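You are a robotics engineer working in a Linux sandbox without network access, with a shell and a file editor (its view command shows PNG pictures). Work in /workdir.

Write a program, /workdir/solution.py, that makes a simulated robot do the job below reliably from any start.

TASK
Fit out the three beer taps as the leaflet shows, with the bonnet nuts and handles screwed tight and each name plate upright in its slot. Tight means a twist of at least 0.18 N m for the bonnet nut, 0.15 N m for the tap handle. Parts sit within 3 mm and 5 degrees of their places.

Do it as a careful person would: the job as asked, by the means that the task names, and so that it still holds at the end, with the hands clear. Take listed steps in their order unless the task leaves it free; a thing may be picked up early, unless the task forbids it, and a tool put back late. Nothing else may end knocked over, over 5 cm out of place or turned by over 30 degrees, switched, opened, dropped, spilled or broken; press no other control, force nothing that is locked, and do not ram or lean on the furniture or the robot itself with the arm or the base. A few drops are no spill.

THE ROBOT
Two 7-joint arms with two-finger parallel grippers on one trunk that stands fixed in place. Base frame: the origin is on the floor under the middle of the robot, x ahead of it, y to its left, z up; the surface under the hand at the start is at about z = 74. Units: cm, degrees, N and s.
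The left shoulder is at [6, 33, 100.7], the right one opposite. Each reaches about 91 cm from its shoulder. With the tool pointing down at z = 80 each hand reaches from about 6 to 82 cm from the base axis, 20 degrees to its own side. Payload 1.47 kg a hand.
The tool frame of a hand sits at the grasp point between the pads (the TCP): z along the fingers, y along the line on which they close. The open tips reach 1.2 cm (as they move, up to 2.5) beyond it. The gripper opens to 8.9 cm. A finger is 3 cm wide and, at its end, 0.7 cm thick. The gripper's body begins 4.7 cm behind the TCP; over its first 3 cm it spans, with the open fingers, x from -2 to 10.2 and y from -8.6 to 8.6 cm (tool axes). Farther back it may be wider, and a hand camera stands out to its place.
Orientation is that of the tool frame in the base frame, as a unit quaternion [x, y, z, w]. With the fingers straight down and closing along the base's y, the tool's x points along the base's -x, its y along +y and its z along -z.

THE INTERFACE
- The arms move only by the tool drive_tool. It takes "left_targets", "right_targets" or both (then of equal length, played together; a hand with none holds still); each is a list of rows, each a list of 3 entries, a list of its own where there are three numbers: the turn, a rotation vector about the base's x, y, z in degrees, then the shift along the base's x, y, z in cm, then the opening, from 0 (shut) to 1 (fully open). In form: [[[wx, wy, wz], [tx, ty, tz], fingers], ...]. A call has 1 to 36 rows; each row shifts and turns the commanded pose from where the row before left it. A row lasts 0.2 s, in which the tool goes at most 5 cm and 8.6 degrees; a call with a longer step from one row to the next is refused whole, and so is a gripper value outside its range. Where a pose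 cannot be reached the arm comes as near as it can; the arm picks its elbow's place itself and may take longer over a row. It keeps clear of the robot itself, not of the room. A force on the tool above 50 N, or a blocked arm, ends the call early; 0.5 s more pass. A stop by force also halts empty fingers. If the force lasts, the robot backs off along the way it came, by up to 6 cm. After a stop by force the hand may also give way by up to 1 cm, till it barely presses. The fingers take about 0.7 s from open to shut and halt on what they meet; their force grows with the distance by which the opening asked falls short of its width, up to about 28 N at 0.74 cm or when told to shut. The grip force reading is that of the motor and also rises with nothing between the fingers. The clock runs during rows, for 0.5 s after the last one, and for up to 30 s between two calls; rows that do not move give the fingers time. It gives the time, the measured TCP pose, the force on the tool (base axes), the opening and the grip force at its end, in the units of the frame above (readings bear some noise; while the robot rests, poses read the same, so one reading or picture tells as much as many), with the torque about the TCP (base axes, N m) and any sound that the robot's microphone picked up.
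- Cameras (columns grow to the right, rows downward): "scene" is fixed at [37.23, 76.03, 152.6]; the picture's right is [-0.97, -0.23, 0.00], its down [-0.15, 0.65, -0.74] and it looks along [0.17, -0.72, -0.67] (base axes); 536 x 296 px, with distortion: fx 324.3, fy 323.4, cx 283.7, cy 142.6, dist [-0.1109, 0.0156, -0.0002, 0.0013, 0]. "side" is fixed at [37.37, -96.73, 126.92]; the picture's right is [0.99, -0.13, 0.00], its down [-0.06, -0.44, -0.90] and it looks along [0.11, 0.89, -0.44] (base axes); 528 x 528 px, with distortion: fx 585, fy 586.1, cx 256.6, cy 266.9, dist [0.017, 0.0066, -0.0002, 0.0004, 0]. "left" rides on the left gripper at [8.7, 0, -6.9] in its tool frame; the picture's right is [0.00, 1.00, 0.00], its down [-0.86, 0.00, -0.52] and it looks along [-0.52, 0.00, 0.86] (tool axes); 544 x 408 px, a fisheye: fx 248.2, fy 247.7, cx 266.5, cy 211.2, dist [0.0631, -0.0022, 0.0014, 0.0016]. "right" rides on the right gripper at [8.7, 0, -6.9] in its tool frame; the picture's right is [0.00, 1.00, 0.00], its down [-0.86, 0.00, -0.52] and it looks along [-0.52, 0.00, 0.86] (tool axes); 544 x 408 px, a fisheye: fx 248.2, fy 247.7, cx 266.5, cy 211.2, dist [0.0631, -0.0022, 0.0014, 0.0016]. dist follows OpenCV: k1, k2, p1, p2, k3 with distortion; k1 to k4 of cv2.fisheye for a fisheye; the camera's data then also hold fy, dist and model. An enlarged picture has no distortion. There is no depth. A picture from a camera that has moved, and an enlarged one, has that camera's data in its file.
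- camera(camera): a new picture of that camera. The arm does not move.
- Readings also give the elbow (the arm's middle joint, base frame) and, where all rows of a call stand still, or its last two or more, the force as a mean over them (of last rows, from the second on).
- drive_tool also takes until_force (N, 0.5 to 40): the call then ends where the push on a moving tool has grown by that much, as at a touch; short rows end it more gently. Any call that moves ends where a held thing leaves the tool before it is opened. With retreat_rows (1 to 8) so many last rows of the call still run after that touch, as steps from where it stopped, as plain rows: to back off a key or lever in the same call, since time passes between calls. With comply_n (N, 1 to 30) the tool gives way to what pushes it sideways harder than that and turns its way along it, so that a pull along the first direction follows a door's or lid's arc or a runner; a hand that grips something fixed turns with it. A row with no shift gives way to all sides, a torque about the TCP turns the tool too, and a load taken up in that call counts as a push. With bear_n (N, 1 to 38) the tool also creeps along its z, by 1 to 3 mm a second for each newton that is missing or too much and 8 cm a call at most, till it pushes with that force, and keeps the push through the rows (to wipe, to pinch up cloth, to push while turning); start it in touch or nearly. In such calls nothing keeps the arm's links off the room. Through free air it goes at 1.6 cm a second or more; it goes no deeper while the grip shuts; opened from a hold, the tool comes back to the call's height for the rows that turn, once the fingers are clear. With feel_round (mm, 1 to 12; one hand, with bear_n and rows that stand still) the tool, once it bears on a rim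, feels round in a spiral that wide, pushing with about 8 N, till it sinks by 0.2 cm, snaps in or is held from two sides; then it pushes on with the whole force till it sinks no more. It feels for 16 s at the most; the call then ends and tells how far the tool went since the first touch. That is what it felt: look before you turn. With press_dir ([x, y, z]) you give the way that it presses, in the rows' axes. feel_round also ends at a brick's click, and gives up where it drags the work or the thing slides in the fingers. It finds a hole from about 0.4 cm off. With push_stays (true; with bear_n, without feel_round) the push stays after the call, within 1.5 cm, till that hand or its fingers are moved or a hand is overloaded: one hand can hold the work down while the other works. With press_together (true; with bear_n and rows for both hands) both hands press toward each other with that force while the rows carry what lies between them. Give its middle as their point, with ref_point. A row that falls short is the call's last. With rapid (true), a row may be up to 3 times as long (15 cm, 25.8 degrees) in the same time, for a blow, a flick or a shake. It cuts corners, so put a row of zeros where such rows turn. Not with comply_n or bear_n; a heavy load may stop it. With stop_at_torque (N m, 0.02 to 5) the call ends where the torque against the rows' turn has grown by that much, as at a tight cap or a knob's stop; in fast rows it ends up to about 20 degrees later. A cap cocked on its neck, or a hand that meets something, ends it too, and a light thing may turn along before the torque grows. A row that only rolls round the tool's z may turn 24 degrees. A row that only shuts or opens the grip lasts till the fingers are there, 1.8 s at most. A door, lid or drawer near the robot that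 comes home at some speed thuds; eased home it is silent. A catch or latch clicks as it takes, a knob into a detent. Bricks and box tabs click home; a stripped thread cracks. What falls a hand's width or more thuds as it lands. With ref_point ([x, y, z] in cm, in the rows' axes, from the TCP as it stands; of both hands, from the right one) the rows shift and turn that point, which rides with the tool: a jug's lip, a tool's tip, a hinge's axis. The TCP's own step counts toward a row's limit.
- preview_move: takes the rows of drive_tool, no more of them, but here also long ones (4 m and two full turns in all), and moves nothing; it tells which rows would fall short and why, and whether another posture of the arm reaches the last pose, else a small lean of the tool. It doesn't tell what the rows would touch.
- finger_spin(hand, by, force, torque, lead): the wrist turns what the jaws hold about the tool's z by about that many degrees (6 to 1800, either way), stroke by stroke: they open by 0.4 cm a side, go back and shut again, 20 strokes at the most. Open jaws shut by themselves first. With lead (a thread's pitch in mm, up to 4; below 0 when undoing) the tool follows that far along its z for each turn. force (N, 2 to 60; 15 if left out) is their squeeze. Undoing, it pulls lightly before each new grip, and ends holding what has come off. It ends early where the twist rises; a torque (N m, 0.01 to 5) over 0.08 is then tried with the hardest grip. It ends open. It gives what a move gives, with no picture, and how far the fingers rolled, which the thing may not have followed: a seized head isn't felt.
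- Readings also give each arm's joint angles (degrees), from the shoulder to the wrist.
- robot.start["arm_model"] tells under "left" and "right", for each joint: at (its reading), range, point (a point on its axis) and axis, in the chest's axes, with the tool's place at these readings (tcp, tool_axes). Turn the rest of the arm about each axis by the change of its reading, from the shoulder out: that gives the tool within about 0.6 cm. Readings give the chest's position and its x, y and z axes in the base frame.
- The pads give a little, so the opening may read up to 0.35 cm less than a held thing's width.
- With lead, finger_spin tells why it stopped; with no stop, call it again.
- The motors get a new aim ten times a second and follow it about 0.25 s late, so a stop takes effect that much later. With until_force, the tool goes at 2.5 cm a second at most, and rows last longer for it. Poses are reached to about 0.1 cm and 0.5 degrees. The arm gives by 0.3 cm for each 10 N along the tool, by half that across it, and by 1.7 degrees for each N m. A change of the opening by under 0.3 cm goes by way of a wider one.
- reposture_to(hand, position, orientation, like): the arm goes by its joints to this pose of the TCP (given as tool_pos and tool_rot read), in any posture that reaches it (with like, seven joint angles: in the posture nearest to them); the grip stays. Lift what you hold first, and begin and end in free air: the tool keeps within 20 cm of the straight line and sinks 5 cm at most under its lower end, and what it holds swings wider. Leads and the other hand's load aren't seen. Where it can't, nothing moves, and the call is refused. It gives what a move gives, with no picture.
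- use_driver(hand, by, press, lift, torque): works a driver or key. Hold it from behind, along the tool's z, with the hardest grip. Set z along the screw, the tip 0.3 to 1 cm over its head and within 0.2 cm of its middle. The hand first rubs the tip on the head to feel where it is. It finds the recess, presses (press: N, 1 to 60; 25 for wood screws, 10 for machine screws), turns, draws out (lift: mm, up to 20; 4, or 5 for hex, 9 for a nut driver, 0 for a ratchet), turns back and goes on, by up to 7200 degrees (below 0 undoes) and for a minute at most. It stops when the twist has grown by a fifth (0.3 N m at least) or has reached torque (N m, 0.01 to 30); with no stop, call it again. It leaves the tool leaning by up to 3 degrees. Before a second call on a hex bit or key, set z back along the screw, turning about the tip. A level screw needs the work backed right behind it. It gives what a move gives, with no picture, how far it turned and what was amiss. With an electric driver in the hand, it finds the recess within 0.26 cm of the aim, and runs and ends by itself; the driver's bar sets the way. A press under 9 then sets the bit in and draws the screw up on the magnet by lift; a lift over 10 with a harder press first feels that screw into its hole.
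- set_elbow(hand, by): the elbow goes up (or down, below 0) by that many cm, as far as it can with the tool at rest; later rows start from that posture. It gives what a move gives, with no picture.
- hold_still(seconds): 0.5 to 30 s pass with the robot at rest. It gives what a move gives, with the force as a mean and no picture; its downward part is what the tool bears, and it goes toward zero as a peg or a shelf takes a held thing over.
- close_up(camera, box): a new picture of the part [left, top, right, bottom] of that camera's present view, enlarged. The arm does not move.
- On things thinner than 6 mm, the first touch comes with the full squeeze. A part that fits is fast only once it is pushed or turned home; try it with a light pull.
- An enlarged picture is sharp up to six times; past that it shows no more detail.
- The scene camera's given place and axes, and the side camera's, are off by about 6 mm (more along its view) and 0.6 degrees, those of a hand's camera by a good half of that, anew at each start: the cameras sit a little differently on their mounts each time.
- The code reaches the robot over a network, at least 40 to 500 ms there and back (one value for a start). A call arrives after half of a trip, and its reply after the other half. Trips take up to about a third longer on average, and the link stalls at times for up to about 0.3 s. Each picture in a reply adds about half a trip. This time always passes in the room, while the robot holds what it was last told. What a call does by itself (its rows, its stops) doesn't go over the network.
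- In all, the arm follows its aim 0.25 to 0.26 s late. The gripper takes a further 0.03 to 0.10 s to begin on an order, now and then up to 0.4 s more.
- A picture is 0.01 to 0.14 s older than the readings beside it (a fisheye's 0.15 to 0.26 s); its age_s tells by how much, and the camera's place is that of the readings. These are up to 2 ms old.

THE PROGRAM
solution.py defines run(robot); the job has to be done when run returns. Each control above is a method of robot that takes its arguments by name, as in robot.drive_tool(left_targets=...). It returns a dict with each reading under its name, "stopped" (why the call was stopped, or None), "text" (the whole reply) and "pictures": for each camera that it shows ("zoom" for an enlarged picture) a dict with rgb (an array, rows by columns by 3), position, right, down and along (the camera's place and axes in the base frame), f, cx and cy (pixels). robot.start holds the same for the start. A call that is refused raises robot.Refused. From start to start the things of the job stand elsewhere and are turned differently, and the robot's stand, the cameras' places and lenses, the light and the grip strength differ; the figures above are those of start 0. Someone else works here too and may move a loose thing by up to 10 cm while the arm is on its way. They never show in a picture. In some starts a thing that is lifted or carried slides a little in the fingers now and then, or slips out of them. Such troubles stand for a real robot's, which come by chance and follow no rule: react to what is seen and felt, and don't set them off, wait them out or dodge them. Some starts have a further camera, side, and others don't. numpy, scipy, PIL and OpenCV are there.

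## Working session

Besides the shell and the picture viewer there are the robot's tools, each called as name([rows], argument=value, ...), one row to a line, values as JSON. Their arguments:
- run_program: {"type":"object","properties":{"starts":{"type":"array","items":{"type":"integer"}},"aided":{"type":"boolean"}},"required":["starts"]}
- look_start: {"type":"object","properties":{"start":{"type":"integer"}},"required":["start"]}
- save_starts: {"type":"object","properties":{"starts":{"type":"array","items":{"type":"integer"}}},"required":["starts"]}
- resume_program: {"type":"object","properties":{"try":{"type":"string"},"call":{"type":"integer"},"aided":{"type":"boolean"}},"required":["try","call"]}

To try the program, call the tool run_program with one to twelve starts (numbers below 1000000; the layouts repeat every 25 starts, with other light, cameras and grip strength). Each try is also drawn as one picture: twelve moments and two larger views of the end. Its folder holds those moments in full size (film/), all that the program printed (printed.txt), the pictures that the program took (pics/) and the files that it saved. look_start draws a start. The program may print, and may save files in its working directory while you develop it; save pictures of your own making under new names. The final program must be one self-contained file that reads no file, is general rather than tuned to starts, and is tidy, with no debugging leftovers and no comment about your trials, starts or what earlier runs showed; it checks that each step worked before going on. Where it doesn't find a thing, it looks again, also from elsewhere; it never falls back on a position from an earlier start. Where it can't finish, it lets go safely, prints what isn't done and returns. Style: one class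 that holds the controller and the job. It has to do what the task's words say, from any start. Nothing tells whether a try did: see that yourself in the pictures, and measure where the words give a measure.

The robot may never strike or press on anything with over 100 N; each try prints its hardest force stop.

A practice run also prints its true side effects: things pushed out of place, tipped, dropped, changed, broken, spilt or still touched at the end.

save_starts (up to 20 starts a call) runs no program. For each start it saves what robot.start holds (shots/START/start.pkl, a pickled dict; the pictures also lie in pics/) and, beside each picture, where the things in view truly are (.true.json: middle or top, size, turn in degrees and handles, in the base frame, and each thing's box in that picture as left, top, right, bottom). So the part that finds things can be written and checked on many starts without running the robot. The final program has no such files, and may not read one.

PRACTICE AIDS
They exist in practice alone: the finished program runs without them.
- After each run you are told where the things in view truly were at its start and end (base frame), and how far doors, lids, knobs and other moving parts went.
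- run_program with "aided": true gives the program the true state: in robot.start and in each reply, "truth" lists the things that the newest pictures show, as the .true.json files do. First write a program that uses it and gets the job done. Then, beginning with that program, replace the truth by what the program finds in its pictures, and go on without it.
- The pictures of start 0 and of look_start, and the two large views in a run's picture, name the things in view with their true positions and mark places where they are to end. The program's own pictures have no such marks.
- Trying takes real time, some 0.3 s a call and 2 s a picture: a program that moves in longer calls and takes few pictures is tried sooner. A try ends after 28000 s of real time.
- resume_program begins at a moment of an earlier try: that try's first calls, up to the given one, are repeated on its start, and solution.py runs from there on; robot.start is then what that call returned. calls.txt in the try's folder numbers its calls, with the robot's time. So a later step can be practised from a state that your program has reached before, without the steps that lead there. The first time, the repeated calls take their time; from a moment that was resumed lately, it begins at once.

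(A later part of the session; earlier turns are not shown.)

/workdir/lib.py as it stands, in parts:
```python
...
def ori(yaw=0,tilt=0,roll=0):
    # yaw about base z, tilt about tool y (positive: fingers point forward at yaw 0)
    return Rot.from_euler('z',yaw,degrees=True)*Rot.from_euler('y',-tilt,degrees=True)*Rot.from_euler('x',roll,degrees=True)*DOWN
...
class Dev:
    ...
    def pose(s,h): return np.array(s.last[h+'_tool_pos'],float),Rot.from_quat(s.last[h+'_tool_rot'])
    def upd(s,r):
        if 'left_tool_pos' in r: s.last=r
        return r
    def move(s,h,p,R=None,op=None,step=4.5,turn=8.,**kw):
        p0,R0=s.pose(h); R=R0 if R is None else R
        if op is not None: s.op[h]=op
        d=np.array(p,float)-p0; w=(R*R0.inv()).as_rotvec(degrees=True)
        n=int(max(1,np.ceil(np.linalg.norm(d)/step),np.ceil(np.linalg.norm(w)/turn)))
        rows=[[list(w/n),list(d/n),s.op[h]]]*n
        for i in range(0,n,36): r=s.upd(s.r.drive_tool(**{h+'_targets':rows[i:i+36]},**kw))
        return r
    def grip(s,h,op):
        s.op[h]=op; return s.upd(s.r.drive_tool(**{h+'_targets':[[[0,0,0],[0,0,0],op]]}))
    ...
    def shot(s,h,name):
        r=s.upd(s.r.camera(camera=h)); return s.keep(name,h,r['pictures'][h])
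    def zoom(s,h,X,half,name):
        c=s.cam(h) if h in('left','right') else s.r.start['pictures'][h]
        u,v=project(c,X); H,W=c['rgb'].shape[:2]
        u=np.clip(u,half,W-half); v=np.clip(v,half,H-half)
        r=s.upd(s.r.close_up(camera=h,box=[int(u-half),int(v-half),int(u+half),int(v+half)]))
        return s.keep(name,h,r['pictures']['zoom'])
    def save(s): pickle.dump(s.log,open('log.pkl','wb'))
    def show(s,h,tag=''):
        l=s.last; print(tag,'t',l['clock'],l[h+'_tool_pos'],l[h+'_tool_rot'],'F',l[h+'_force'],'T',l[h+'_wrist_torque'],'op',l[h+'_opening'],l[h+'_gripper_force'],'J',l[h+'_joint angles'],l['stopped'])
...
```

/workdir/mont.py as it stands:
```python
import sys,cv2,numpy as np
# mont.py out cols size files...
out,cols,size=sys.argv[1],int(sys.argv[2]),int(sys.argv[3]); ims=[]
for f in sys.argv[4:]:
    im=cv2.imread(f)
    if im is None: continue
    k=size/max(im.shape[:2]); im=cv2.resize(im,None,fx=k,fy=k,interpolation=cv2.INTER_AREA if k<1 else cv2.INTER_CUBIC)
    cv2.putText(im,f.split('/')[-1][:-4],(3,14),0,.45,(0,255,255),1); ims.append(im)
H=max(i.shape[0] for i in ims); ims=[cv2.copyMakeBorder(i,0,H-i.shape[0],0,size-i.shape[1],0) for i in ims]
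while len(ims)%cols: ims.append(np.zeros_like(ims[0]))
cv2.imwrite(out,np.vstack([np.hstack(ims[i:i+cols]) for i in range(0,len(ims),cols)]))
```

View /workdir/pics/m.png

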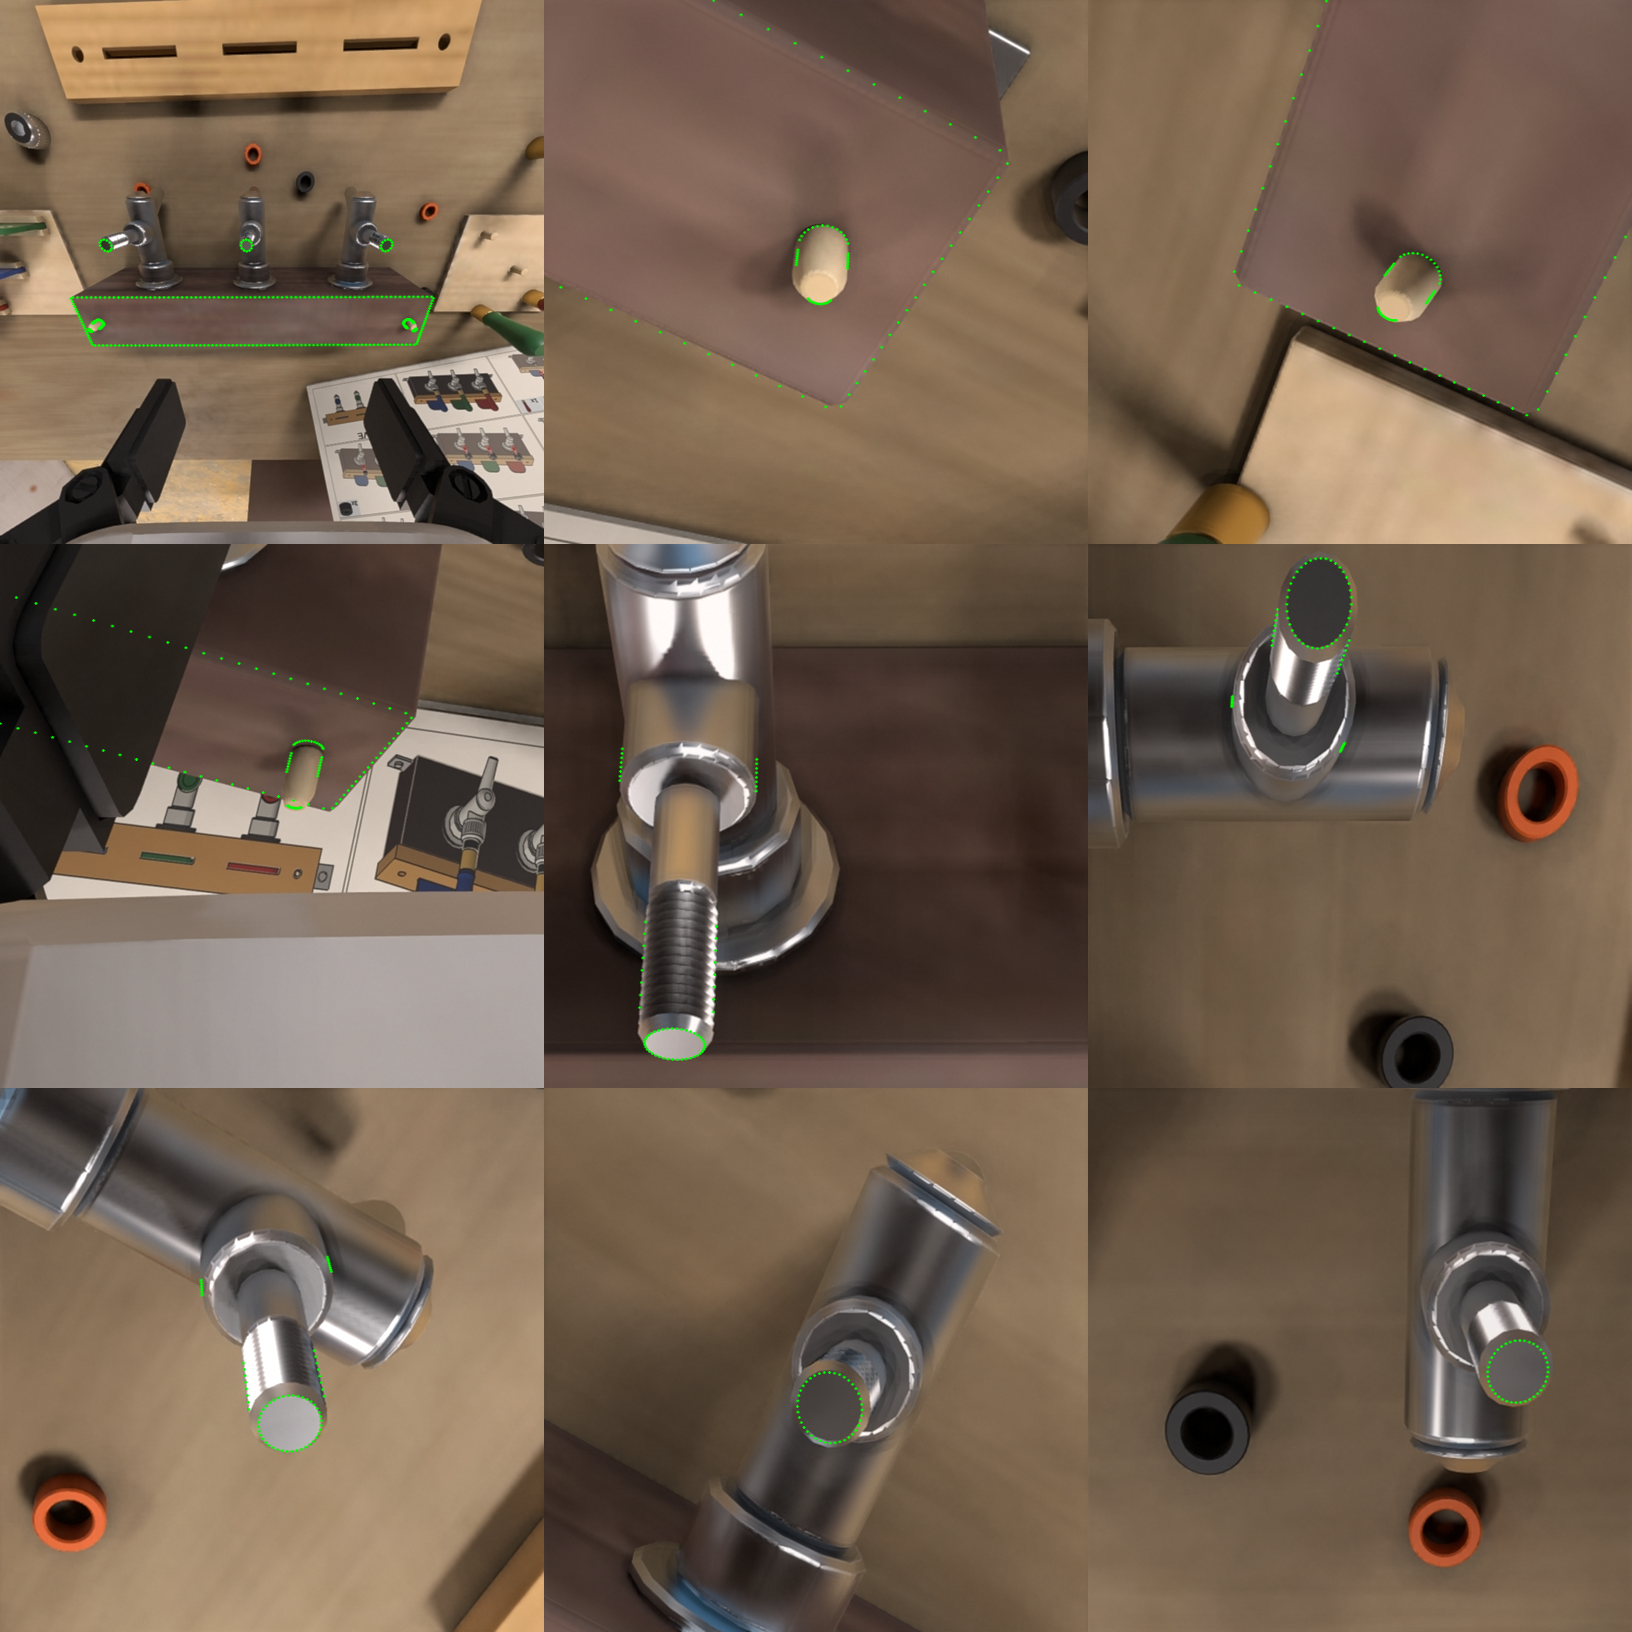

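```bash
cd /workdir
cat >> lib.py <<'E'
def _go(d,h,p,R=None,op=None,fix=2):
    d.move(h,p,R,op)
    for i in range(fix):
        d.upd(d.r.hold_still(seconds=.5))
        p0,R0=d.pose(h); e=np.array(p)-p0
        if np.linalg.norm(e)<.025: break
        d.move(h,p,R)
def _down(d,h,dz,step=.1,f=3,**kw):
    n=int(np.ceil(dz/step))
    while n>0:
        r=d.upd(d.r.drive_tool(**{h+'_targets':[[[0,0,0],[0,0,-step],d.op[h]]]*min(n,36)},until_force=f,**kw)); n-=36
        if r['stopped']: break
    return r
Dev.go=_go; Dev.down=_down
E
cat > solution.py <<'E'
import sys,os; sys.path.insert(0,'/workdir')
from lib import *
def run(robot):
    d=Dev(robot); h='left'; t0=time.time()
    d.move('right',[30,-45,108])
    R=ori(90)
    for op in (.2,.4,.75):
        d.move(h,[38,22,78],R,op); d.show(h,'above')
        d.upd(robot.hold_still(seconds=.5)); d.show(h,'still')
        d.move(h,[38,22,78],R,op); d.show(h,'corr')
        r=d.down(h,3,.05); d.show(h,'touch')
        if op==.2: print(r['text'])
        d.upd(robot.hold_still(seconds=1)); d.show(h,'still')
    d.move(h,[38,22,85],R)
    # rail
    R=ori(91.47)
    d.go(h,[43.61,1.88,82],R,.8); d.show(h)
    d.go(h,[43.61,1.88,76.35],R); d.grip(h,0); d.show(h,'grip rail')
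    d.move(h,[43.61,1.88,92]); d.show(h,'lifted')
    d.shot(h,'rail_held')
    R=ori(90)
    d.go(h,[64.85,1.06,92],R); d.go(h,[64.85,1.06,88],R); d.show(h,'over')
    d.shot(h,'rail_over')
    r=d.down(h,2.2,.05,4); d.show(h,'rail down')
    d.grip(h,.8); d.move(h,[64.85,1.06,96]); d.shot(h,'rail_done')
    print('real',time.time()-t0)
    # washer
    R=ori(0)
    d.move(h,[48.5,1,96],R,.35); d.go(h,[48.5,1,80],R); d.go(h,[50.6,1,80],R); d.show(h,'near washer')
    d.save()
E
```

```text
(no output)
```

```bash
cd /workdir; python3 - <<'E'
import re
s=open('solution.py').read()
s=s[:s.index("    # washer")]+'''    # washer 55.7,20.5
    R=ori(30)
    d.move(h,[55.7,20.5,96],R,.35); d.go(h,[55.7,20.5,82],R); d.zoom(h,[55.7,20.5,74.8],45,'w_hover')
    d.go(h,[55.7,20.5,76.65],R); d.grip(h,0); d.show(h,'grip washer')
    d.move(h,[55.7,20.5,92]); p,_=d.pose(h); d.zoom(h,p-[0,0,2.2],45,'w_held')
    d.go(h,[56.95,11.06,90.0],R); d.show(h,'over'); p,_=d.pose(h); d.zoom(h,p-[0,0,2.6],45,'w_over')
    r=d.down(h,1.5,.05,3); d.show(h,'w1')
    if not r['stopped']: r=d.down(h,4,.1,3); d.show(h,'w2')
    p,_=d.pose(h); d.zoom(h,p-[0,0,2.6],45,'w_down')
    d.grip(h,.35); d.move(h,[56.95,11.06,92]); d.zoom(h,[56.95,11.06,84],45,'w_done')
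    print('real',time.time()-t0)
    # nut
    d.move(h,[36.74,3.01,92],R,.5); d.go(h,[36.74,3.01,77.0],R); d.grip(h,0); d.show(h,'grip nut')
    d.move(h,[36.74,3.01,93]); p,_=d.pose(h); d.zoom(h,p-[0,0,2],55,'n_held')
    d.go(h,[56.95,11.06,90.5],R); d.show(h,'over')
    r=d.down(h,3,.1,3); d.show(h,'n1')
    if not r['stopped']: r=d.down(h,3.5,.05,3); d.show(h,'n2')
    p,_=d.pose(h); d.zoom(h,p-[0,0,2.6],55,'n_down')
    print('real',time.time()-t0)
    d.save()
'''
open('solution.py','w').write(s)
E
```

```text
(no output)
```

run_program(starts=[0], aided=true)

```text
start 0: the program ran to its end; ended at 142 s after 88 calls; force stops 0; side effects: tap bonnet0 is still touched; picture: runs/009_start0/film.png
truly, at the start (base frame, cm): slotted oak rail middle [43.5, 1.9, 74.8], turned -89.0 degrees; ball washer middle [53.8, -11.1, 74.4], turned -88.0 degrees; lever collar middle [52.8, 6.4, 74.5], turned -14.0 degrees; name plate middle [67.0, -36.0, 77.6], turned -90.0 degrees; ball washer middle [50.5, 1.0, 74.4], turned -127.0 degrees; lever collar middle [65.6, 23.2, 74.5], turned -19.0 degrees; name plate middle [57.0, -26.0, 77.6], turned -90.0 degrees; ball washer middle [55.6, 20.5, 74.4], turned 121.0 degrees; lever collar middle [35.4, 13.1, 74.5], turned -86.0 degrees; name plate middle [62.0, -31.0, 77.6], turned -90.0 degrees; bonnet nut middle [36.6, 3.0, 75.0], turned 18.0 degrees; tap handle middle [65.6, 37.0, 79.6], turned 131.0 degrees; bonnet nut middle [48.7, -20.5, 75.0], turned 22.0 degrees; tap handle middle [67.8, 31.1, 79.6], turned -98.0 degrees; bonnet nut middle [62.5, -48.8, 75.0], turned 9.0 degrees; tap handle middle [49.9, 29.8, 78.7], turned 33.0 degrees
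truly, at the end (base frame, cm): slotted oak rail middle [64.7, 1.1, 84.8], turned -90.0 degrees; ball washer middle [53.8, -11.1, 74.4], turned -88.0 degrees; lever collar middle [52.8, 6.4, 74.5], turned -14.0 degrees; name plate middle [67.0, -36.0, 77.6], turned -90.0 degrees; ball washer middle [50.5, 1.0, 74.4], turned -127.0 degrees; lever collar middle [65.6, 23.2, 74.5], turned -19.0 degrees; name plate middle [57.0, -26.0, 77.6], turned -90.0 degrees; ball washer middle [56.8, 11.0, 83.2], turned 153.0 degrees; lever collar middle [35.4, 13.1, 74.5], turned -86.0 degrees; name plate middle [62.0, -31.0, 77.6], turned -90.0 degrees; bonnet nut middle [56.8, 11.0, 83.7], turned 16.0 degrees; tap handle middle [65.6, 37.0, 79.6], turned 131.0 degrees; bonnet nut middle [48.7, -20.5, 75.0], turned 22.0 degrees; tap handle middle [67.8, 31.1, 79.6], turned -98.0 degrees; bonnet nut middle [62.5, -48.8, 75.0], turned 9.0 degrees; tap handle middle [49.9, 29.8, 78.7], turned 33.0 degrees
001] F [-0.1, 0.1, 1.3] T [0.0, -0.03, -0.02] op 7.06 0.1 J [40.7, 15.7, -1.1, 123.3, 0.3, 41.0, -49.4] None
grip rail t 59.1 [43.61, 1.89, 76.3] [0.714, -0.7, -0.001, -0.001] F [0.0, 0.7, 0.8] T [0.23, 0.08, 0.11] op 5.38 28.4 J [40.2, 22.9, -0.5, 124.4, 0.2, 32.7, -49.3] None
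lifted t 60.8 [43.6, 1.89, 91.97] [0.714, -0.7, -0.001, -0.002] F [0.4, 0.1, -1.9] T [0.01, -0.02, 0.02] op 5.38 27.7 J [39.2, 6.3, 0.5, 117.4, -0.3, 56.3, -48.9] None
over t 71.6 [64.81, 1.1, 88.05] [-0.706, 0.708, 0.001, 0.002] F [0.8, 0.5, -2.2] T [-0.02, -0.01, 0.02] op 5.38 27.7 J [31.1, 45.4, -4.2, 65.3, 3.0, 69.4, -63.1] None
rail down t 77.0 [64.75, 1.1, 87.18] [-0.707, 0.707, 0.001, 0.002] F [-0.8, -0.1, -1.0] T [0.05, 0.01, 0.08] op 5.38 27.2 J [31.1, 45.7, -4.1, 66.2, 2.9, 68.3, -62.9] stopped in row 21 (left hand): the force on the tool changed by as much as was asked; the commanded pose now lies on the row's line, as far along as the tool got
real 89.6865017414093
grip washer t 94.5 [55.71, 20.52, 76.72] [-0.257, 0.966, 0.0, 0.001] F [0.2, -1.1, 0.0] T [0.01, -0.02, 0.03] op 1.7 27.9 J [13.9, 25.8, 0.2, 118.8, -0.2, 35.3, -136.0] None
over t 102.1 [57.05, 11.15, 90.05] [-0.261, 0.965, 0.0, 0.001] F [-0.9, 0.9, 0.2] T [0.01, 0.01, 0.02] op 1.7 27.5 J [18.7, 19.8, 5.1, 102.7, -2.1, 57.5, -125.1] None
w1 t 105.7 [57.02, 11.13, 89.71] [-0.261, 0.965, 0.0, 0.001] F [0.5, 0.4, 1.0] T [-0.02, 0.01, 0.0] op 1.7 27.9 J [18.7, 20.0, 5.1, 102.9, -2.1, 57.1, -125.0] stopped in row 12 (left hand): the force on the tool changed by as much as was asked; the commanded pose now lies on the row's line, as far along as the tool got
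real 131.4489963054657
grip nut t 117.9 [36.73, 2.99, 77.08] [-0.258, 0.966, 0.0, -0.002] F [0.3, -0.1, 0.0] T [0.01, 0.02, 0.01] op 2.65 27.9 J [28.9, 14.1, 14.7, 137.3, -6.8, 29.3, -100.9] None
over t 126.2 [56.97, 11.09, 90.56] [-0.262, 0.965, 0.0, 0.0] F [0.4, -0.6, -0.2] T [0.01, 0.01, 0.01] op 2.65 27.5 J [16.2, 19.5, 8.0, 102.3, -3.2, 58.4, -124.2] None
n1 t 132.9 [56.97, 11.07, 87.62] [-0.262, 0.965, 0.0, 0.0] F [0.2, 0.3, 0.1] T [-0.03, -0.01, -0.01] op 2.65 27.9 J [18.4, 21.5, 5.5, 104.4, -2.5, 54.2, -124.7] None
n2 t 141.8 [56.95, 11.11, 85.78] [-0.262, 0.965, 0.0, 0.001] F [0.2, -0.3, 0.0] T [0.0, -0.01, 0.0] op 2.65 27.2 J [18.3, 22.9, 5.5, 105.6, -2.8, 51.6, -124.5] stopped in row 1 (left hand): the force on the tool changed by as much as was asked; the commanded pose now lies on the row's line, as far along as the tool got
real 186.0456075668335
```

```bash
cd /workdir; d=$(ls -d runs/*_start0|tail -1); cut -c1-170 $d/printed.txt | grep -v "^right\|^chest"; tail -3 $d/calls.txt; python3 mont.py pics/m.png 3 480 $d/rail_*.png $d/w_*.png $d/n_*.png
```

```text
above t 5.2 [37.97, 22.06, 77.97] [-0.706, 0.708, 0.001, 0.001] F [-0.2, 0.0, 0.2] T [-0.03, 0.0, 0.0] op 1.77 0.1 J [32.2, -1.8, -13.4, 156.0, -1.4, 25.8, -70.1] None
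still t 6.4 [37.96, 22.06, 77.97] [-0.705, 0.709, 0.001, 0.002] F [0.0, 0.0, 0.8] T [-0.01, 0.01, -0.02] op 1.77 0.1 J [32.2, -1.9, -13.5, 156.1, -1.5, 25.7, -70.2] None
corr t 7.3 [38.03, 21.99, 77.99] [0.708, -0.706, 0.001, 0.004] F [0.3, -1.3, -0.7] T [0.03, -0.04, 0.01] op 1.77 0.0 J [32.3, -1.7, -13.6, 155.8, 0.2, 26.0, -71.2] None
touch t 14.3 [38.09, 21.96, 76.56] [0.708, -0.706, 0.001, 0.003] F [0.5, -0.4, 1.3] T [0.05, -0.03, -0.01] op 1.77 1.0 J [32.4, 1.6, -13.3, 155.8, 2.1, 22.8, -72.6] stopp
clock: 14.3
left_tool_pos: [38.09, 21.96, 76.56]
left_tool_rot: [0.708, -0.706, 0.001, 0.003]
left_force: [0.5, -0.4, 1.3]
left_wrist_torque: [0.05, -0.03, -0.01]
left_opening: 1.77
left_gripper_force: 1.0
left_joint angles: [32.4, 1.6, -13.3, 155.8, 2.1, 22.8, -72.6]
left_elbow: [11.52, 30.66, 129.84]
left joints allow a turn about the tool's z of: [100.0, -240.0]
stopped in row 31 (left hand): the force on the tool changed by as much as was asked; the commanded pose now lies on the row's line, as far along as the tool got
still t 16.1 [38.08, 21.96, 76.56] [0.708, -0.706, 0.001, 0.003] F [0.2, -0.6, 0.8] T [-0.01, -0.03, 0.0] op 1.77 0.7 J [32.4, 1.6, -13.3, 155.8, 2.1, 22.8, -72.6] None
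above t 17.6 [37.98, 21.99, 78.0] [0.708, -0.706, -0.001, -0.003] F [-0.6, 0.0, -1.0] T [0.02, -0.02, -0.03] op 3.59 0.0 J [32.2, -1.8, -13.3, 156.0, -1.6, 25.8, -69.4] N
still t 18.8 [37.98, 21.99, 78.0] [0.708, -0.706, -0.001, -0.003] F [0.4, -0.3, -0.6] T [0.02, 0.02, -0.01] op 3.59 0.0 J [32.2, -1.8, -13.3, 156.0, -1.6, 25.8, -69.4] No
corr t 19.8 [37.99, 22.01, 78.0] [-0.705, 0.709, -0.002, 0.0] F [0.5, 0.7, 0.5] T [-0.01, 0.0, 0.0] op 3.59 0.0 J [32.2, -2.0, -13.5, 156.2, -0.7, 25.4, -70.9] None
touch t 27.0 [38.03, 22.02, 76.47] [-0.705, 0.709, -0.002, 0.0] F [0.3, 0.1, 1.1] T [0.0, 0.0, -0.01] op 3.59 0.0 J [32.3, 1.5, -13.2, 156.2, 1.3, 22.1, -72.4] stopped in
still t 28.7 [38.02, 22.02, 76.47] [-0.705, 0.709, -0.002, 0.0] F [0.0, 0.1, -0.3] T [0.0, 0.04, -0.02] op 3.59 0.1 J [32.3, 1.5, -13.2, 156.3, 1.2, 22.1, -72.4] None
above t 30.2 [38.01, 22.01, 77.95] [0.708, -0.706, 0.0, 0.004] F [0.6, -0.1, -0.2] T [-0.02, 0.0, -0.02] op 6.7 0.0 J [32.0, -1.6, -13.3, 155.8, 0.0, 26.0, -71.2] None
still t 31.4 [38.01, 22.02, 77.95] [0.708, -0.706, 0.0, 0.004] F [0.6, -0.3, 0.5] T [0.01, -0.01, -0.03] op 6.7 0.0 J [32.0, -1.6, -13.3, 155.8, 0.0, 25.9, -71.2] None
corr t 32.4 [37.99, 22.0, 78.08] [0.708, -0.706, -0.001, -0.002] F [-0.3, 0.0, 0.0] T [-0.01, 0.01, 0.0] op 6.7 0.2 J [31.9, -2.0, -13.1, 156.0, -1.7, 25.9, -69.4] None
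touch t 42.5 [37.98, 21.96, 75.98] [0.708, -0.706, -0.001, -0.002] F [0.4, 0.1, 0.8] T [0.01, -0.01, 0.03] op 6.7 0.1 J [32.0, 2.7, -12.6, 156.1, 0.8, 21.4, -71.2] stoppe
still t 44.2 [37.97, 21.96, 75.98] [0.708, -0.706, -0.001, -0.002] F [-0.5, 0.4, 0.5] T [-0.01, -0.01, -0.05] op 6.7 0.1 J [32.0, 2.7, -12.6, 156.1, 0.8, 21.4, -71.2] Non
 t 51.7 [43.69, 1.83, 82.07] [0.714, -0.7, 0.0, -0.001] F [-0.1, 0.1, 1.3] T [0.0, -0.03, -0.02] op 7.06 0.1 J [40.7, 15.7, -1.1, 123.3, 0.3, 41.0, -49.4] None
grip rail t 59.1 [43.61, 1.89, 76.3] [0.714, -0.7, -0.001, -0.001] F [0.0, 0.7, 0.8] T [0.23, 0.08, 0.11] op 5.38 28.4 J [40.2, 22.9, -0.5, 124.4, 0.2, 32.7, -49.3] None
lifted t 60.8 [43.6, 1.89, 91.97] [0.714, -0.7, -0.001, -0.002] F [0.4, 0.1, -1.9] T [0.01, -0.02, 0.02] op 5.38 27.7 J [39.2, 6.3, 0.5, 117.4, -0.3, 56.3, -48.9] None
over t 71.6 [64.81, 1.1, 88.05] [-0.706, 0.708, 0.001, 0.002] F [0.8, 0.5, -2.2] T [-0.02, -0.01, 0.02] op 5.38 27.7 J [31.1, 45.4, -4.2, 65.3, 3.0, 69.4, -63.1] None
rail down t 77.0 [64.75, 1.1, 87.18] [-0.707, 0.707, 0.001, 0.002] F [-0.8, -0.1, -1.0] T [0.05, 0.01, 0.08] op 5.38 27.2 J [31.1, 45.7, -4.1, 66.2, 2.9, 68.3, -62.9] sto
real 89.6865017414093
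grip washer t 94.5 [55.71, 20.52, 76.72] [-0.257, 0.966, 0.0, 0.001] F [0.2, -1.1, 0.0] T [0.01, -0.02, 0.03] op 1.7 27.9 J [13.9, 25.8, 0.2, 118.8, -0.2, 35.3, -136.0] N
over t 102.1 [57.05, 11.15, 90.05] [-0.261, 0.965, 0.0, 0.001] F [-0.9, 0.9, 0.2] T [0.01, 0.01, 0.02] op 1.7 27.5 J [18.7, 19.8, 5.1, 102.7, -2.1, 57.5, -125.1] None
w1 t 105.7 [57.02, 11.13, 89.71] [-0.261, 0.965, 0.0, 0.001] F [0.5, 0.4, 1.0] T [-0.02, 0.01, 0.0] op 1.7 27.9 J [18.7, 20.0, 5.1, 102.9, -2.1, 57.1, -125.0] stopped in 
real 131.4489963054657
grip nut t 117.9 [36.73, 2.99, 77.08] [-0.258, 0.966, 0.0, -0.002] F [0.3, -0.1, 0.0] T [0.01, 0.02, 0.01] op 2.65 27.9 J [28.9, 14.1, 14.7, 137.3, -6.8, 29.3, -100.9] No
over t 126.2 [56.97, 11.09, 90.56] [-0.262, 0.965, 0.0, 0.0] F [0.4, -0.6, -0.2] T [0.01, 0.01, 0.01] op 2.65 27.5 J [16.2, 19.5, 8.0, 102.3, -3.2, 58.4, -124.2] None
n1 t 132.9 [56.97, 11.07, 87.62] [-0.262, 0.965, 0.0, 0.0] F [0.2, 0.3, 0.1] T [-0.03, -0.01, -0.01] op 2.65 27.9 J [18.4, 21.5, 5.5, 104.4, -2.5, 54.2, -124.7] None
n2 t 141.8 [56.95, 11.11, 85.78] [-0.262, 0.965, 0.0, 0.001] F [0.2, -0.3, 0.0] T [0.0, -0.01, 0.0] op 2.65 27.2 J [18.3, 22.9, 5.5, 105.6, -2.8, 51.6, -124.5] stopped in
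real 186.0456075668335
86 140.9 s drive_tool
87 141.8 s drive_tool
88 142.0 s close_up
```

View /workdir/pics/m.png

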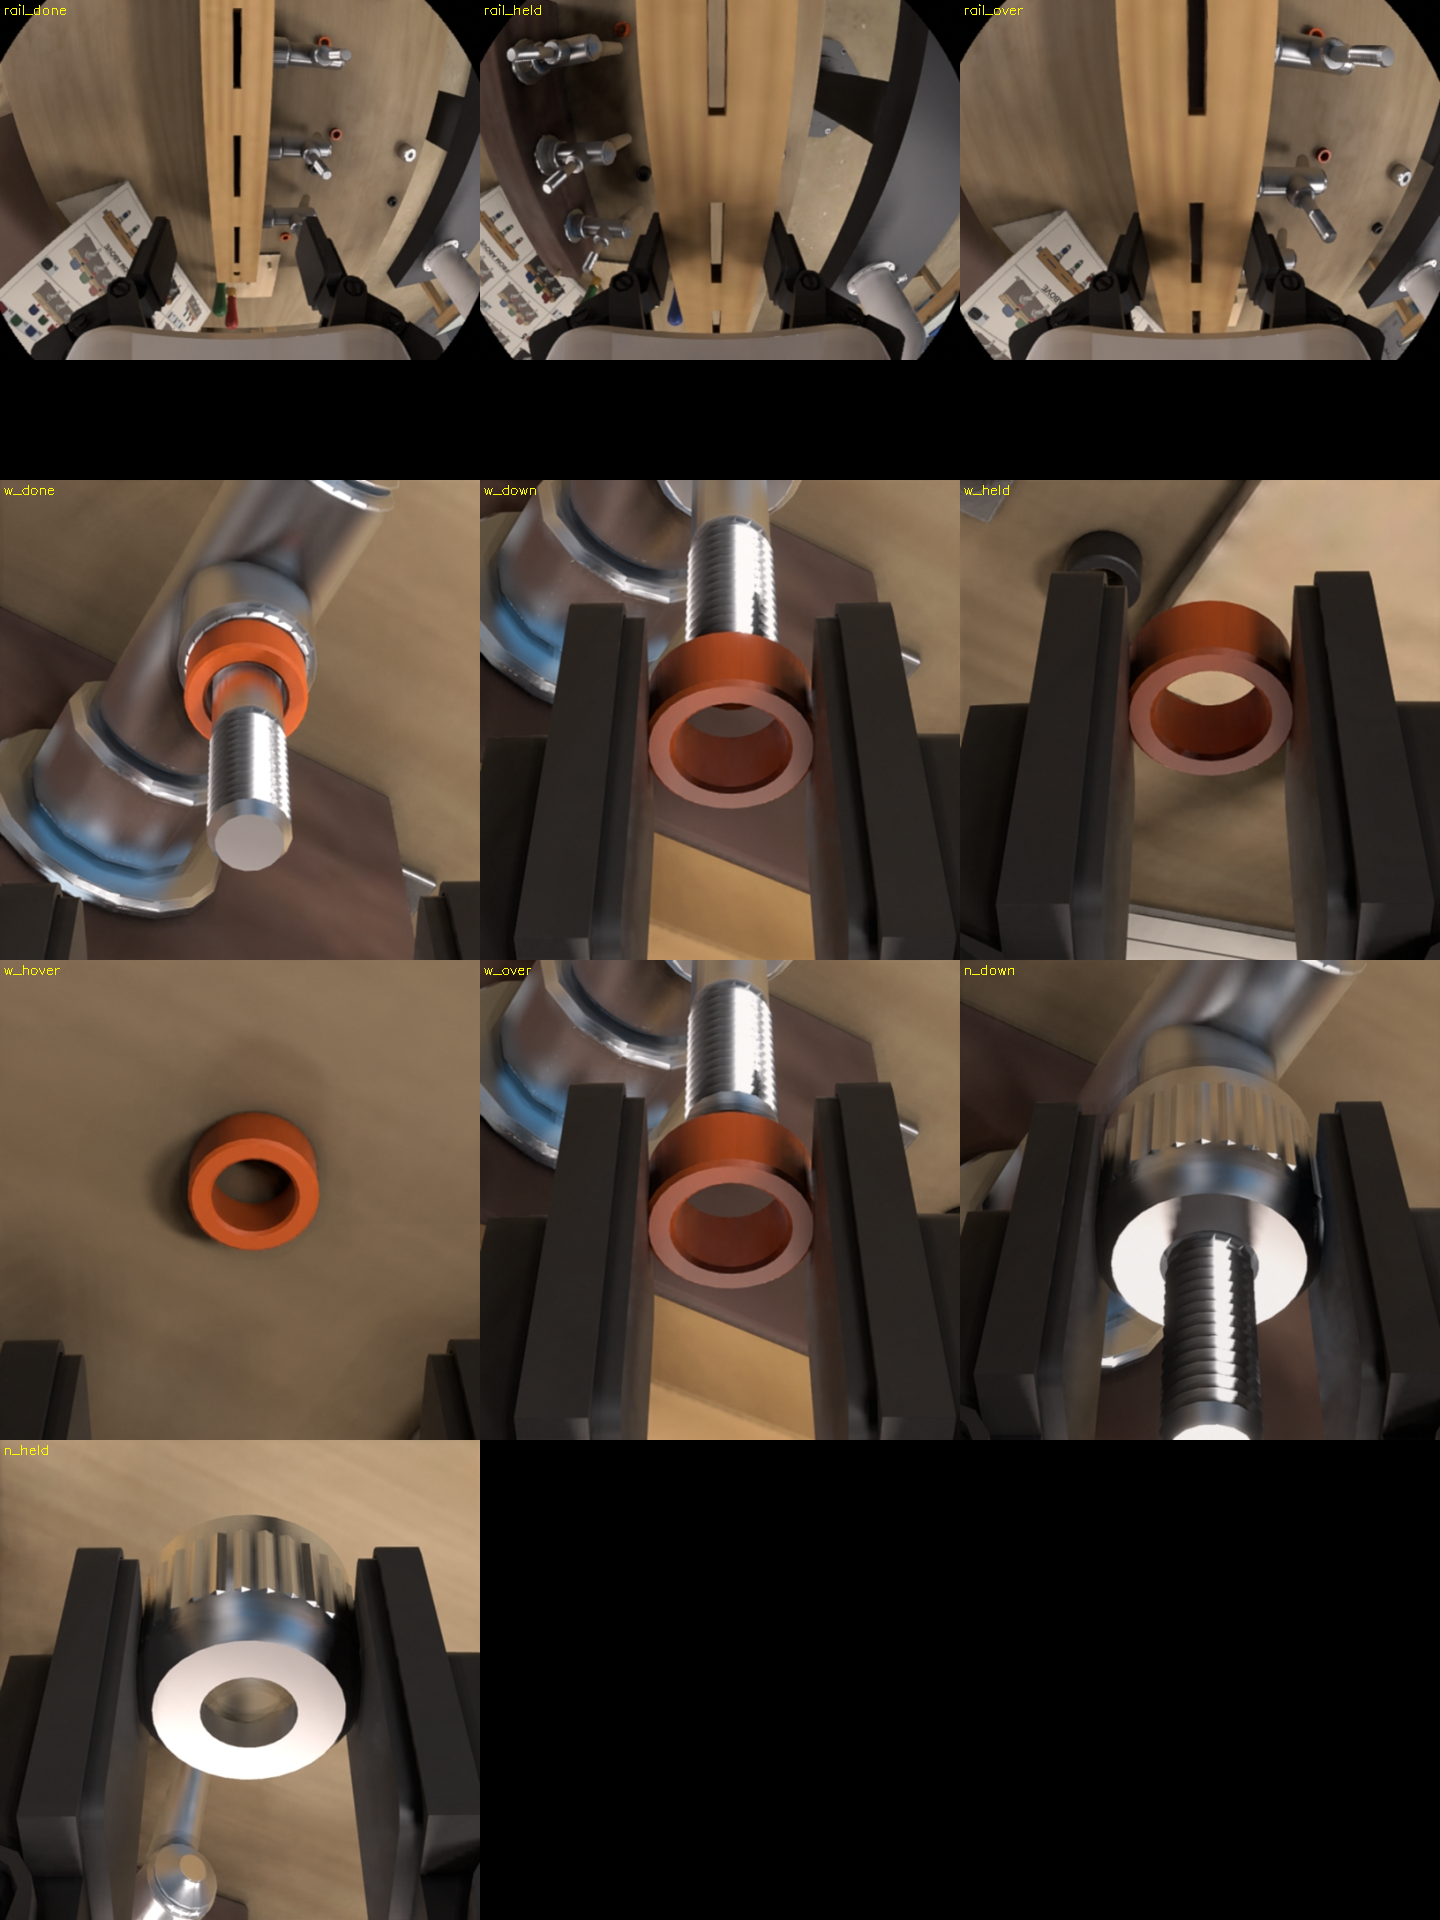

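```bash
cd /workdir; cat > solution.py <<'E'
import sys,os; sys.path.insert(0,'/workdir')
from lib import *
def run(robot):
    print(robot.start.keys())
    robot.start=dict(robot.start); 
    if 'left_opening' not in robot.start: robot.start.update(robot.hold_still(seconds=.5))
    d=Dev(robot); h='left'; t0=time.time(); d.op[h]=0
    def tr(r):
        for t in r.get('truth',[]) or []:
            if t['name'] in('bonnet nut',) and t['centre'][2]>80: print('   ',t['centre'],t['yaw'],t['tilt'],t['foot_top_z'])
    d.show(h,'start')
    r=d.upd(robot.drive_tool(left_targets=[[[0,0,0],[0,0,0],0]]*5,bear_n=4)); d.show(h,'bear')
    r=d.move(h,d.pose(h)[0],ori(75)); d.show(h,'turned')
    for i in range(5):
        r=d.upd(robot.finger_spin(hand=h,by=180,force=15,torque=.22,lead=1.0)); d.show(h,'spin')
        print([l for l in r['text'].split('\n') if not l.startswith(('left_','right_','chest','clock'))], 'real',time.time()-t0)
        p,_=d.pose(h); d.zoom(h,p-[0,0,2.6],55,f'n_{i}'); tr(robot.camera(camera='scene'))
    d.save()
E
```

```text
(no output)
```

resume_program(try="runs/009_start0", call=87, aided=true)

```text
start 0: the program ran to its end; ended at 229 s after 19 calls; force stops 0; side effects: none; picture: runs/010_start0/film.png
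truly, at the start (base frame, cm): slotted oak rail middle [43.5, 1.9, 74.8], turned -89.0 degrees; ball washer middle [53.8, -11.1, 74.4], turned -88.0 degrees; lever collar middle [52.8, 6.4, 74.5], turned -14.0 degrees; name plate middle [67.0, -36.0, 77.6], turned -90.0 degrees; ball washer middle [50.5, 1.0, 74.4], turned -127.0 degrees; lever collar middle [65.6, 23.2, 74.5], turned -19.0 degrees; name plate middle [57.0, -26.0, 77.6], turned -90.0 degrees; ball washer middle [55.6, 20.5, 74.4], turned 121.0 degrees; lever collar middle [35.4, 13.1, 74.5], turned -86.0 degrees; name plate middle [62.0, -31.0, 77.6], turned -90.0 degrees; bonnet nut middle [36.6, 3.0, 75.0], turned 18.0 degrees; tap handle middle [65.6, 37.0, 79.6], turned 131.0 degrees; bonnet nut middle [48.7, -20.5, 75.0], turned 22.0 degrees; tap handle middle [67.8, 31.1, 79.6], turned -98.0 degrees; bonnet nut middle [62.5, -48.8, 75.0], turned 9.0 degrees; tap handle middle [49.9, 29.8, 78.7], turned 33.0 degrees
truly, at the end (base frame, cm): slotted oak rail middle [64.7, 1.1, 84.8], turned -90.0 degrees; ball washer middle [53.8, -11.1, 74.4], turned -88.0 degrees; lever collar middle [52.8, 6.4, 74.5], turned -14.0 degrees; name plate middle [67.0, -36.0, 77.6], turned -90.0 degrees; ball washer middle [50.5, 1.0, 74.4], turned -127.0 degrees; lever collar middle [65.6, 23.2, 74.5], turned -19.0 degrees; name plate middle [57.0, -26.0, 77.6], turned -90.0 degrees; ball washer middle [58.8, 1.5, 74.4], turned 96.0 degrees; lever collar middle [35.4, 13.1, 74.5], turned -86.0 degrees; name plate middle [62.0, -31.0, 77.6], turned -90.0 degrees; bonnet nut middle [56.8, 11.0, 83.4], turned -157.0 degrees; tap handle middle [65.6, 37.0, 79.6], turned 131.0 degrees; bonnet nut middle [48.7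, -20.5, 75.0], turned 22.0 degrees; tap handle middle [67.8, 31.1, 79.6], turned -98.0 degrees; bonnet nut middle [62.5, -48.8, 75.0], turned 9.0 degrees; tap handle middle [49.9, 29.8, 78.7], turned 33.0 degrees
ock', 'left_tool_pos', 'left_tool_rot', 'left_force', 'left_wrist_torque', 'left_opening', 'left_gripper_force', 'left_joint angles', 'left_elbow', 'right_tool_pos', 'right_tool_rot', 'right_force', 'right_wrist_torque', 'right_opening', 'right_gripper_force', 'right_joint angles', 'right_elbow', "left joints allow a turn about the tool's z of", 'chest position', 'chest axes', 'stopped in row 4 (left hand)', 'truth', 'pictures', 'arm_model'])
start t 141.7 [56.93, 11.11, 85.53] [-0.259, 0.966, 0.0, 0.0] F [-1.0, 0.6, -0.4] T [-0.03, 0.0, 0.01] op 2.63 27.7 J [18.2, 23.1, 5.6, 105.8, -2.8, 51.2, -124.8] stopped in row 4 (left hand): the force on the tool changed by as much as was asked; the commanded pose now lies on the row's line, as far along as the tool got
bear t 144.1 [56.94, 11.11, 85.53] [-0.259, 0.966, 0.0, 0.0] F [-5.0, -0.4, 4.0] T [0.01, 0.11, 0.02] op 2.63 27.7 J [18.2, 23.2, 5.6, 105.7, -2.8, 51.3, -124.8] None
turned t 146.1 [56.94, 11.42, 85.39] [-0.608, 0.794, 0.005, 0.002] F [-3.2, 3.7, 1.7] T [0.08, 0.09, -0.22] op 2.73 27.5 J [23.9, 23.1, -0.9, 105.8, -0.1, 51.4, -82.0] None
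spin t 160.9 [56.79, 11.02, 85.29] [-0.133, 0.991, 0.003, -0.001] F [0.1, -0.6, -0.1] T [0.0, -0.03, 0.0] op 4.15 0.0 J [8.4, 24.2, 16.9, 105.7, -9.0, 51.7, -135.2] None
['fingers rolled: 180.0', 'strokes: 2'] real 18.609925985336304
    [56.8, 11.0, 83.6] -161.0 0 [82.6, 84.6]
spin t 178.0 [56.78, 11.01, 85.23] [-0.131, 0.991, 0.005, 0.002] F [0.8, -0.8, 0.0] T [0.01, 0.0, 0.01] op 4.15 0.0 J [-3.4, 26.4, 30.5, 105.6, -17.2, 52.6, -129.8] None
['fingers rolled: 180.0', 'strokes: 2'] real 35.05202913284302
    [56.8, 11.0, 83.6] 19.0 0 [82.6, 84.6]
spin t 194.5 [56.87, 11.04, 85.14] [-0.131, 0.991, 0.002, 0.0] F [0.4, -0.3, -0.6] T [0.02, 0.02, -0.01] op 4.15 0.0 J [-4.1, 26.7, 31.1, 105.5, -17.2, 52.6, -129.9] None
['fingers rolled: 180.0', 'strokes: 2'] real 51.35762596130371
    [56.8, 11.0, 83.5] -159.0 0 [82.5, 84.5]
spin t 211.5 [56.81, 11.01, 85.09] [-0.131, 0.991, 0.002, 0.004] F [-0.1, -0.5, 0.3] T [0.0, 0.0, 0.01] op 4.15 0.0 J [-4.4, 26.5, 31.5, 106.0, -17.8, 52.0, -129.5] None
['fingers rolled: 180.0', 'strokes: 2'] real 68.21094465255737
    [56.8, 11.0, 83.5] 21.0 0 [82.5, 84.5]
spin t 228.1 [56.79, 11.02, 85.0] [-0.13, 0.991, 0.001, 0.004] F [0.7, -0.2, -0.8] T [0.01, 0.04, -0.02] op 4.15 0.1 J [-4.7, 26.7, 31.9, 106.2, -18.1, 51.8, -129.4] None
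['fingers rolled: 180.0', 'strokes: 2'] real 92.29556226730347
    [56.8, 11.0, 83.4] -157.0 0 [82.4, 84.4]
```

```bash
cd /workdir; cat > solution.py <<'E'
import sys,os; sys.path.insert(0,'/workdir')
from lib import *
def run(robot):
    d=Dev(robot); h='left'; t0=time.time()
    Z=[0,0,0]
    def drive(rows,**kw):
        r=d.upd(robot.drive_tool(left_targets=rows,**kw)); d.op[h]=rows[-1][2]; return r
    def msg(r): return [l for l in r['text'].split('\n') if not l.startswith(('left_','right_','chest','clock','left joints'))]
    d.move('right',[30,-45,108])
    L=np.array([56.95,11.06,0])
    R=ori(30)
    def pick(xy,z,op):
        d.move(h,[*xy,93],R,op); d.go(h,[*xy,z],R,fix=0); d.grip(h,0); d.show(h,'grip'); off=np.array(xy)-d.pose(h)[0][:2]; d.move(h,[*xy,max(93,z+15)]); return off
    pick([55.7,20.5],76.7,.35)
    d.go(h,L+[0.08,0.08,90.0],R,fix=0); d.show(h,'over')
    r=d.down(h,1.5,.15,12); d.show(h,'w1')
    r=d.down(h,3.5,.25,8); d.show(h,'w2')
    d.grip(h,.35); d.move(h,L+[0,0,93])
    print('real',time.time()-t0)
    pick([36.74,3.01],77.1,.5)
    d.go(h,L+[0,0,90.5],R,fix=0); d.show(h,'over')
    r=d.down(h,6,.25,6); d.show(h,'n1')
    tot=0
    pitch=.1
    op_open=3.6/8.88; op_shut=2.4/8.88
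    drive([[Z,Z,op_open]]*3+[[[0,0,22],Z,op_open]]*4); d.show(h,'back')
    for i in range(30):
        dz=pitch*22/360
        r=drive([[Z,Z,op_shut]]*3+[[[0,0,-22],[0,0,-dz],op_shut]]*6,stop_at_torque=.1); tot+=132
        d.show(h,f'stroke {tot}')
        if r['stopped']: break
        drive([[Z,Z,op_open]]*3+[[[0,0,22],Z,op_open]]*6)
    print('real',time.time()-t0)
    for i in range(8):
        r=drive([[[0,0,-2],Z,0]]*2); d.show(h,'creep')
        if abs(r['left_wrist_torque'][2])>.3: break
    p,_=d.pose(h); d.zoom(h,p-[0,0,2.6],55,f'n_end')
    d.grip(h,.5); d.move(h,L+[0,0,93],R)
    pick([35.52,13.1],76.8,.35)
    d.go(h,L+[0,0,90.2],R,fix=0); d.show(h,'over')
    r=d.down(h,6,.25,10); d.show(h,'c1')
    d.grip(h,.35); d.move(h,L+[0,0,93],R); d.zoom(h,L+[0,0,85],55,f'c_end')
    d.move(h,[50.02,29.8,93],R,.55); d.zoom(h,[50,29.8,80],70,'h_hover')
    pick([50.02,29.8],83.5,.55); p,_=d.pose(h); d.zoom(h,p-[0,0,4],110,f'h_held')
    d.go(h,L+[0,0,97.3],R,fix=0); d.show(h,'over'); d.zoom(h,L+[0,0,87],45,f'h_over')
    r=d.down(h,3,.15,6); d.show(h,'h1'); d.zoom(h,L+[0,0,86.5],45,f'h_on')
    print('real',time.time()-t0)
    d.save()
E
```

```text
(no output)
```

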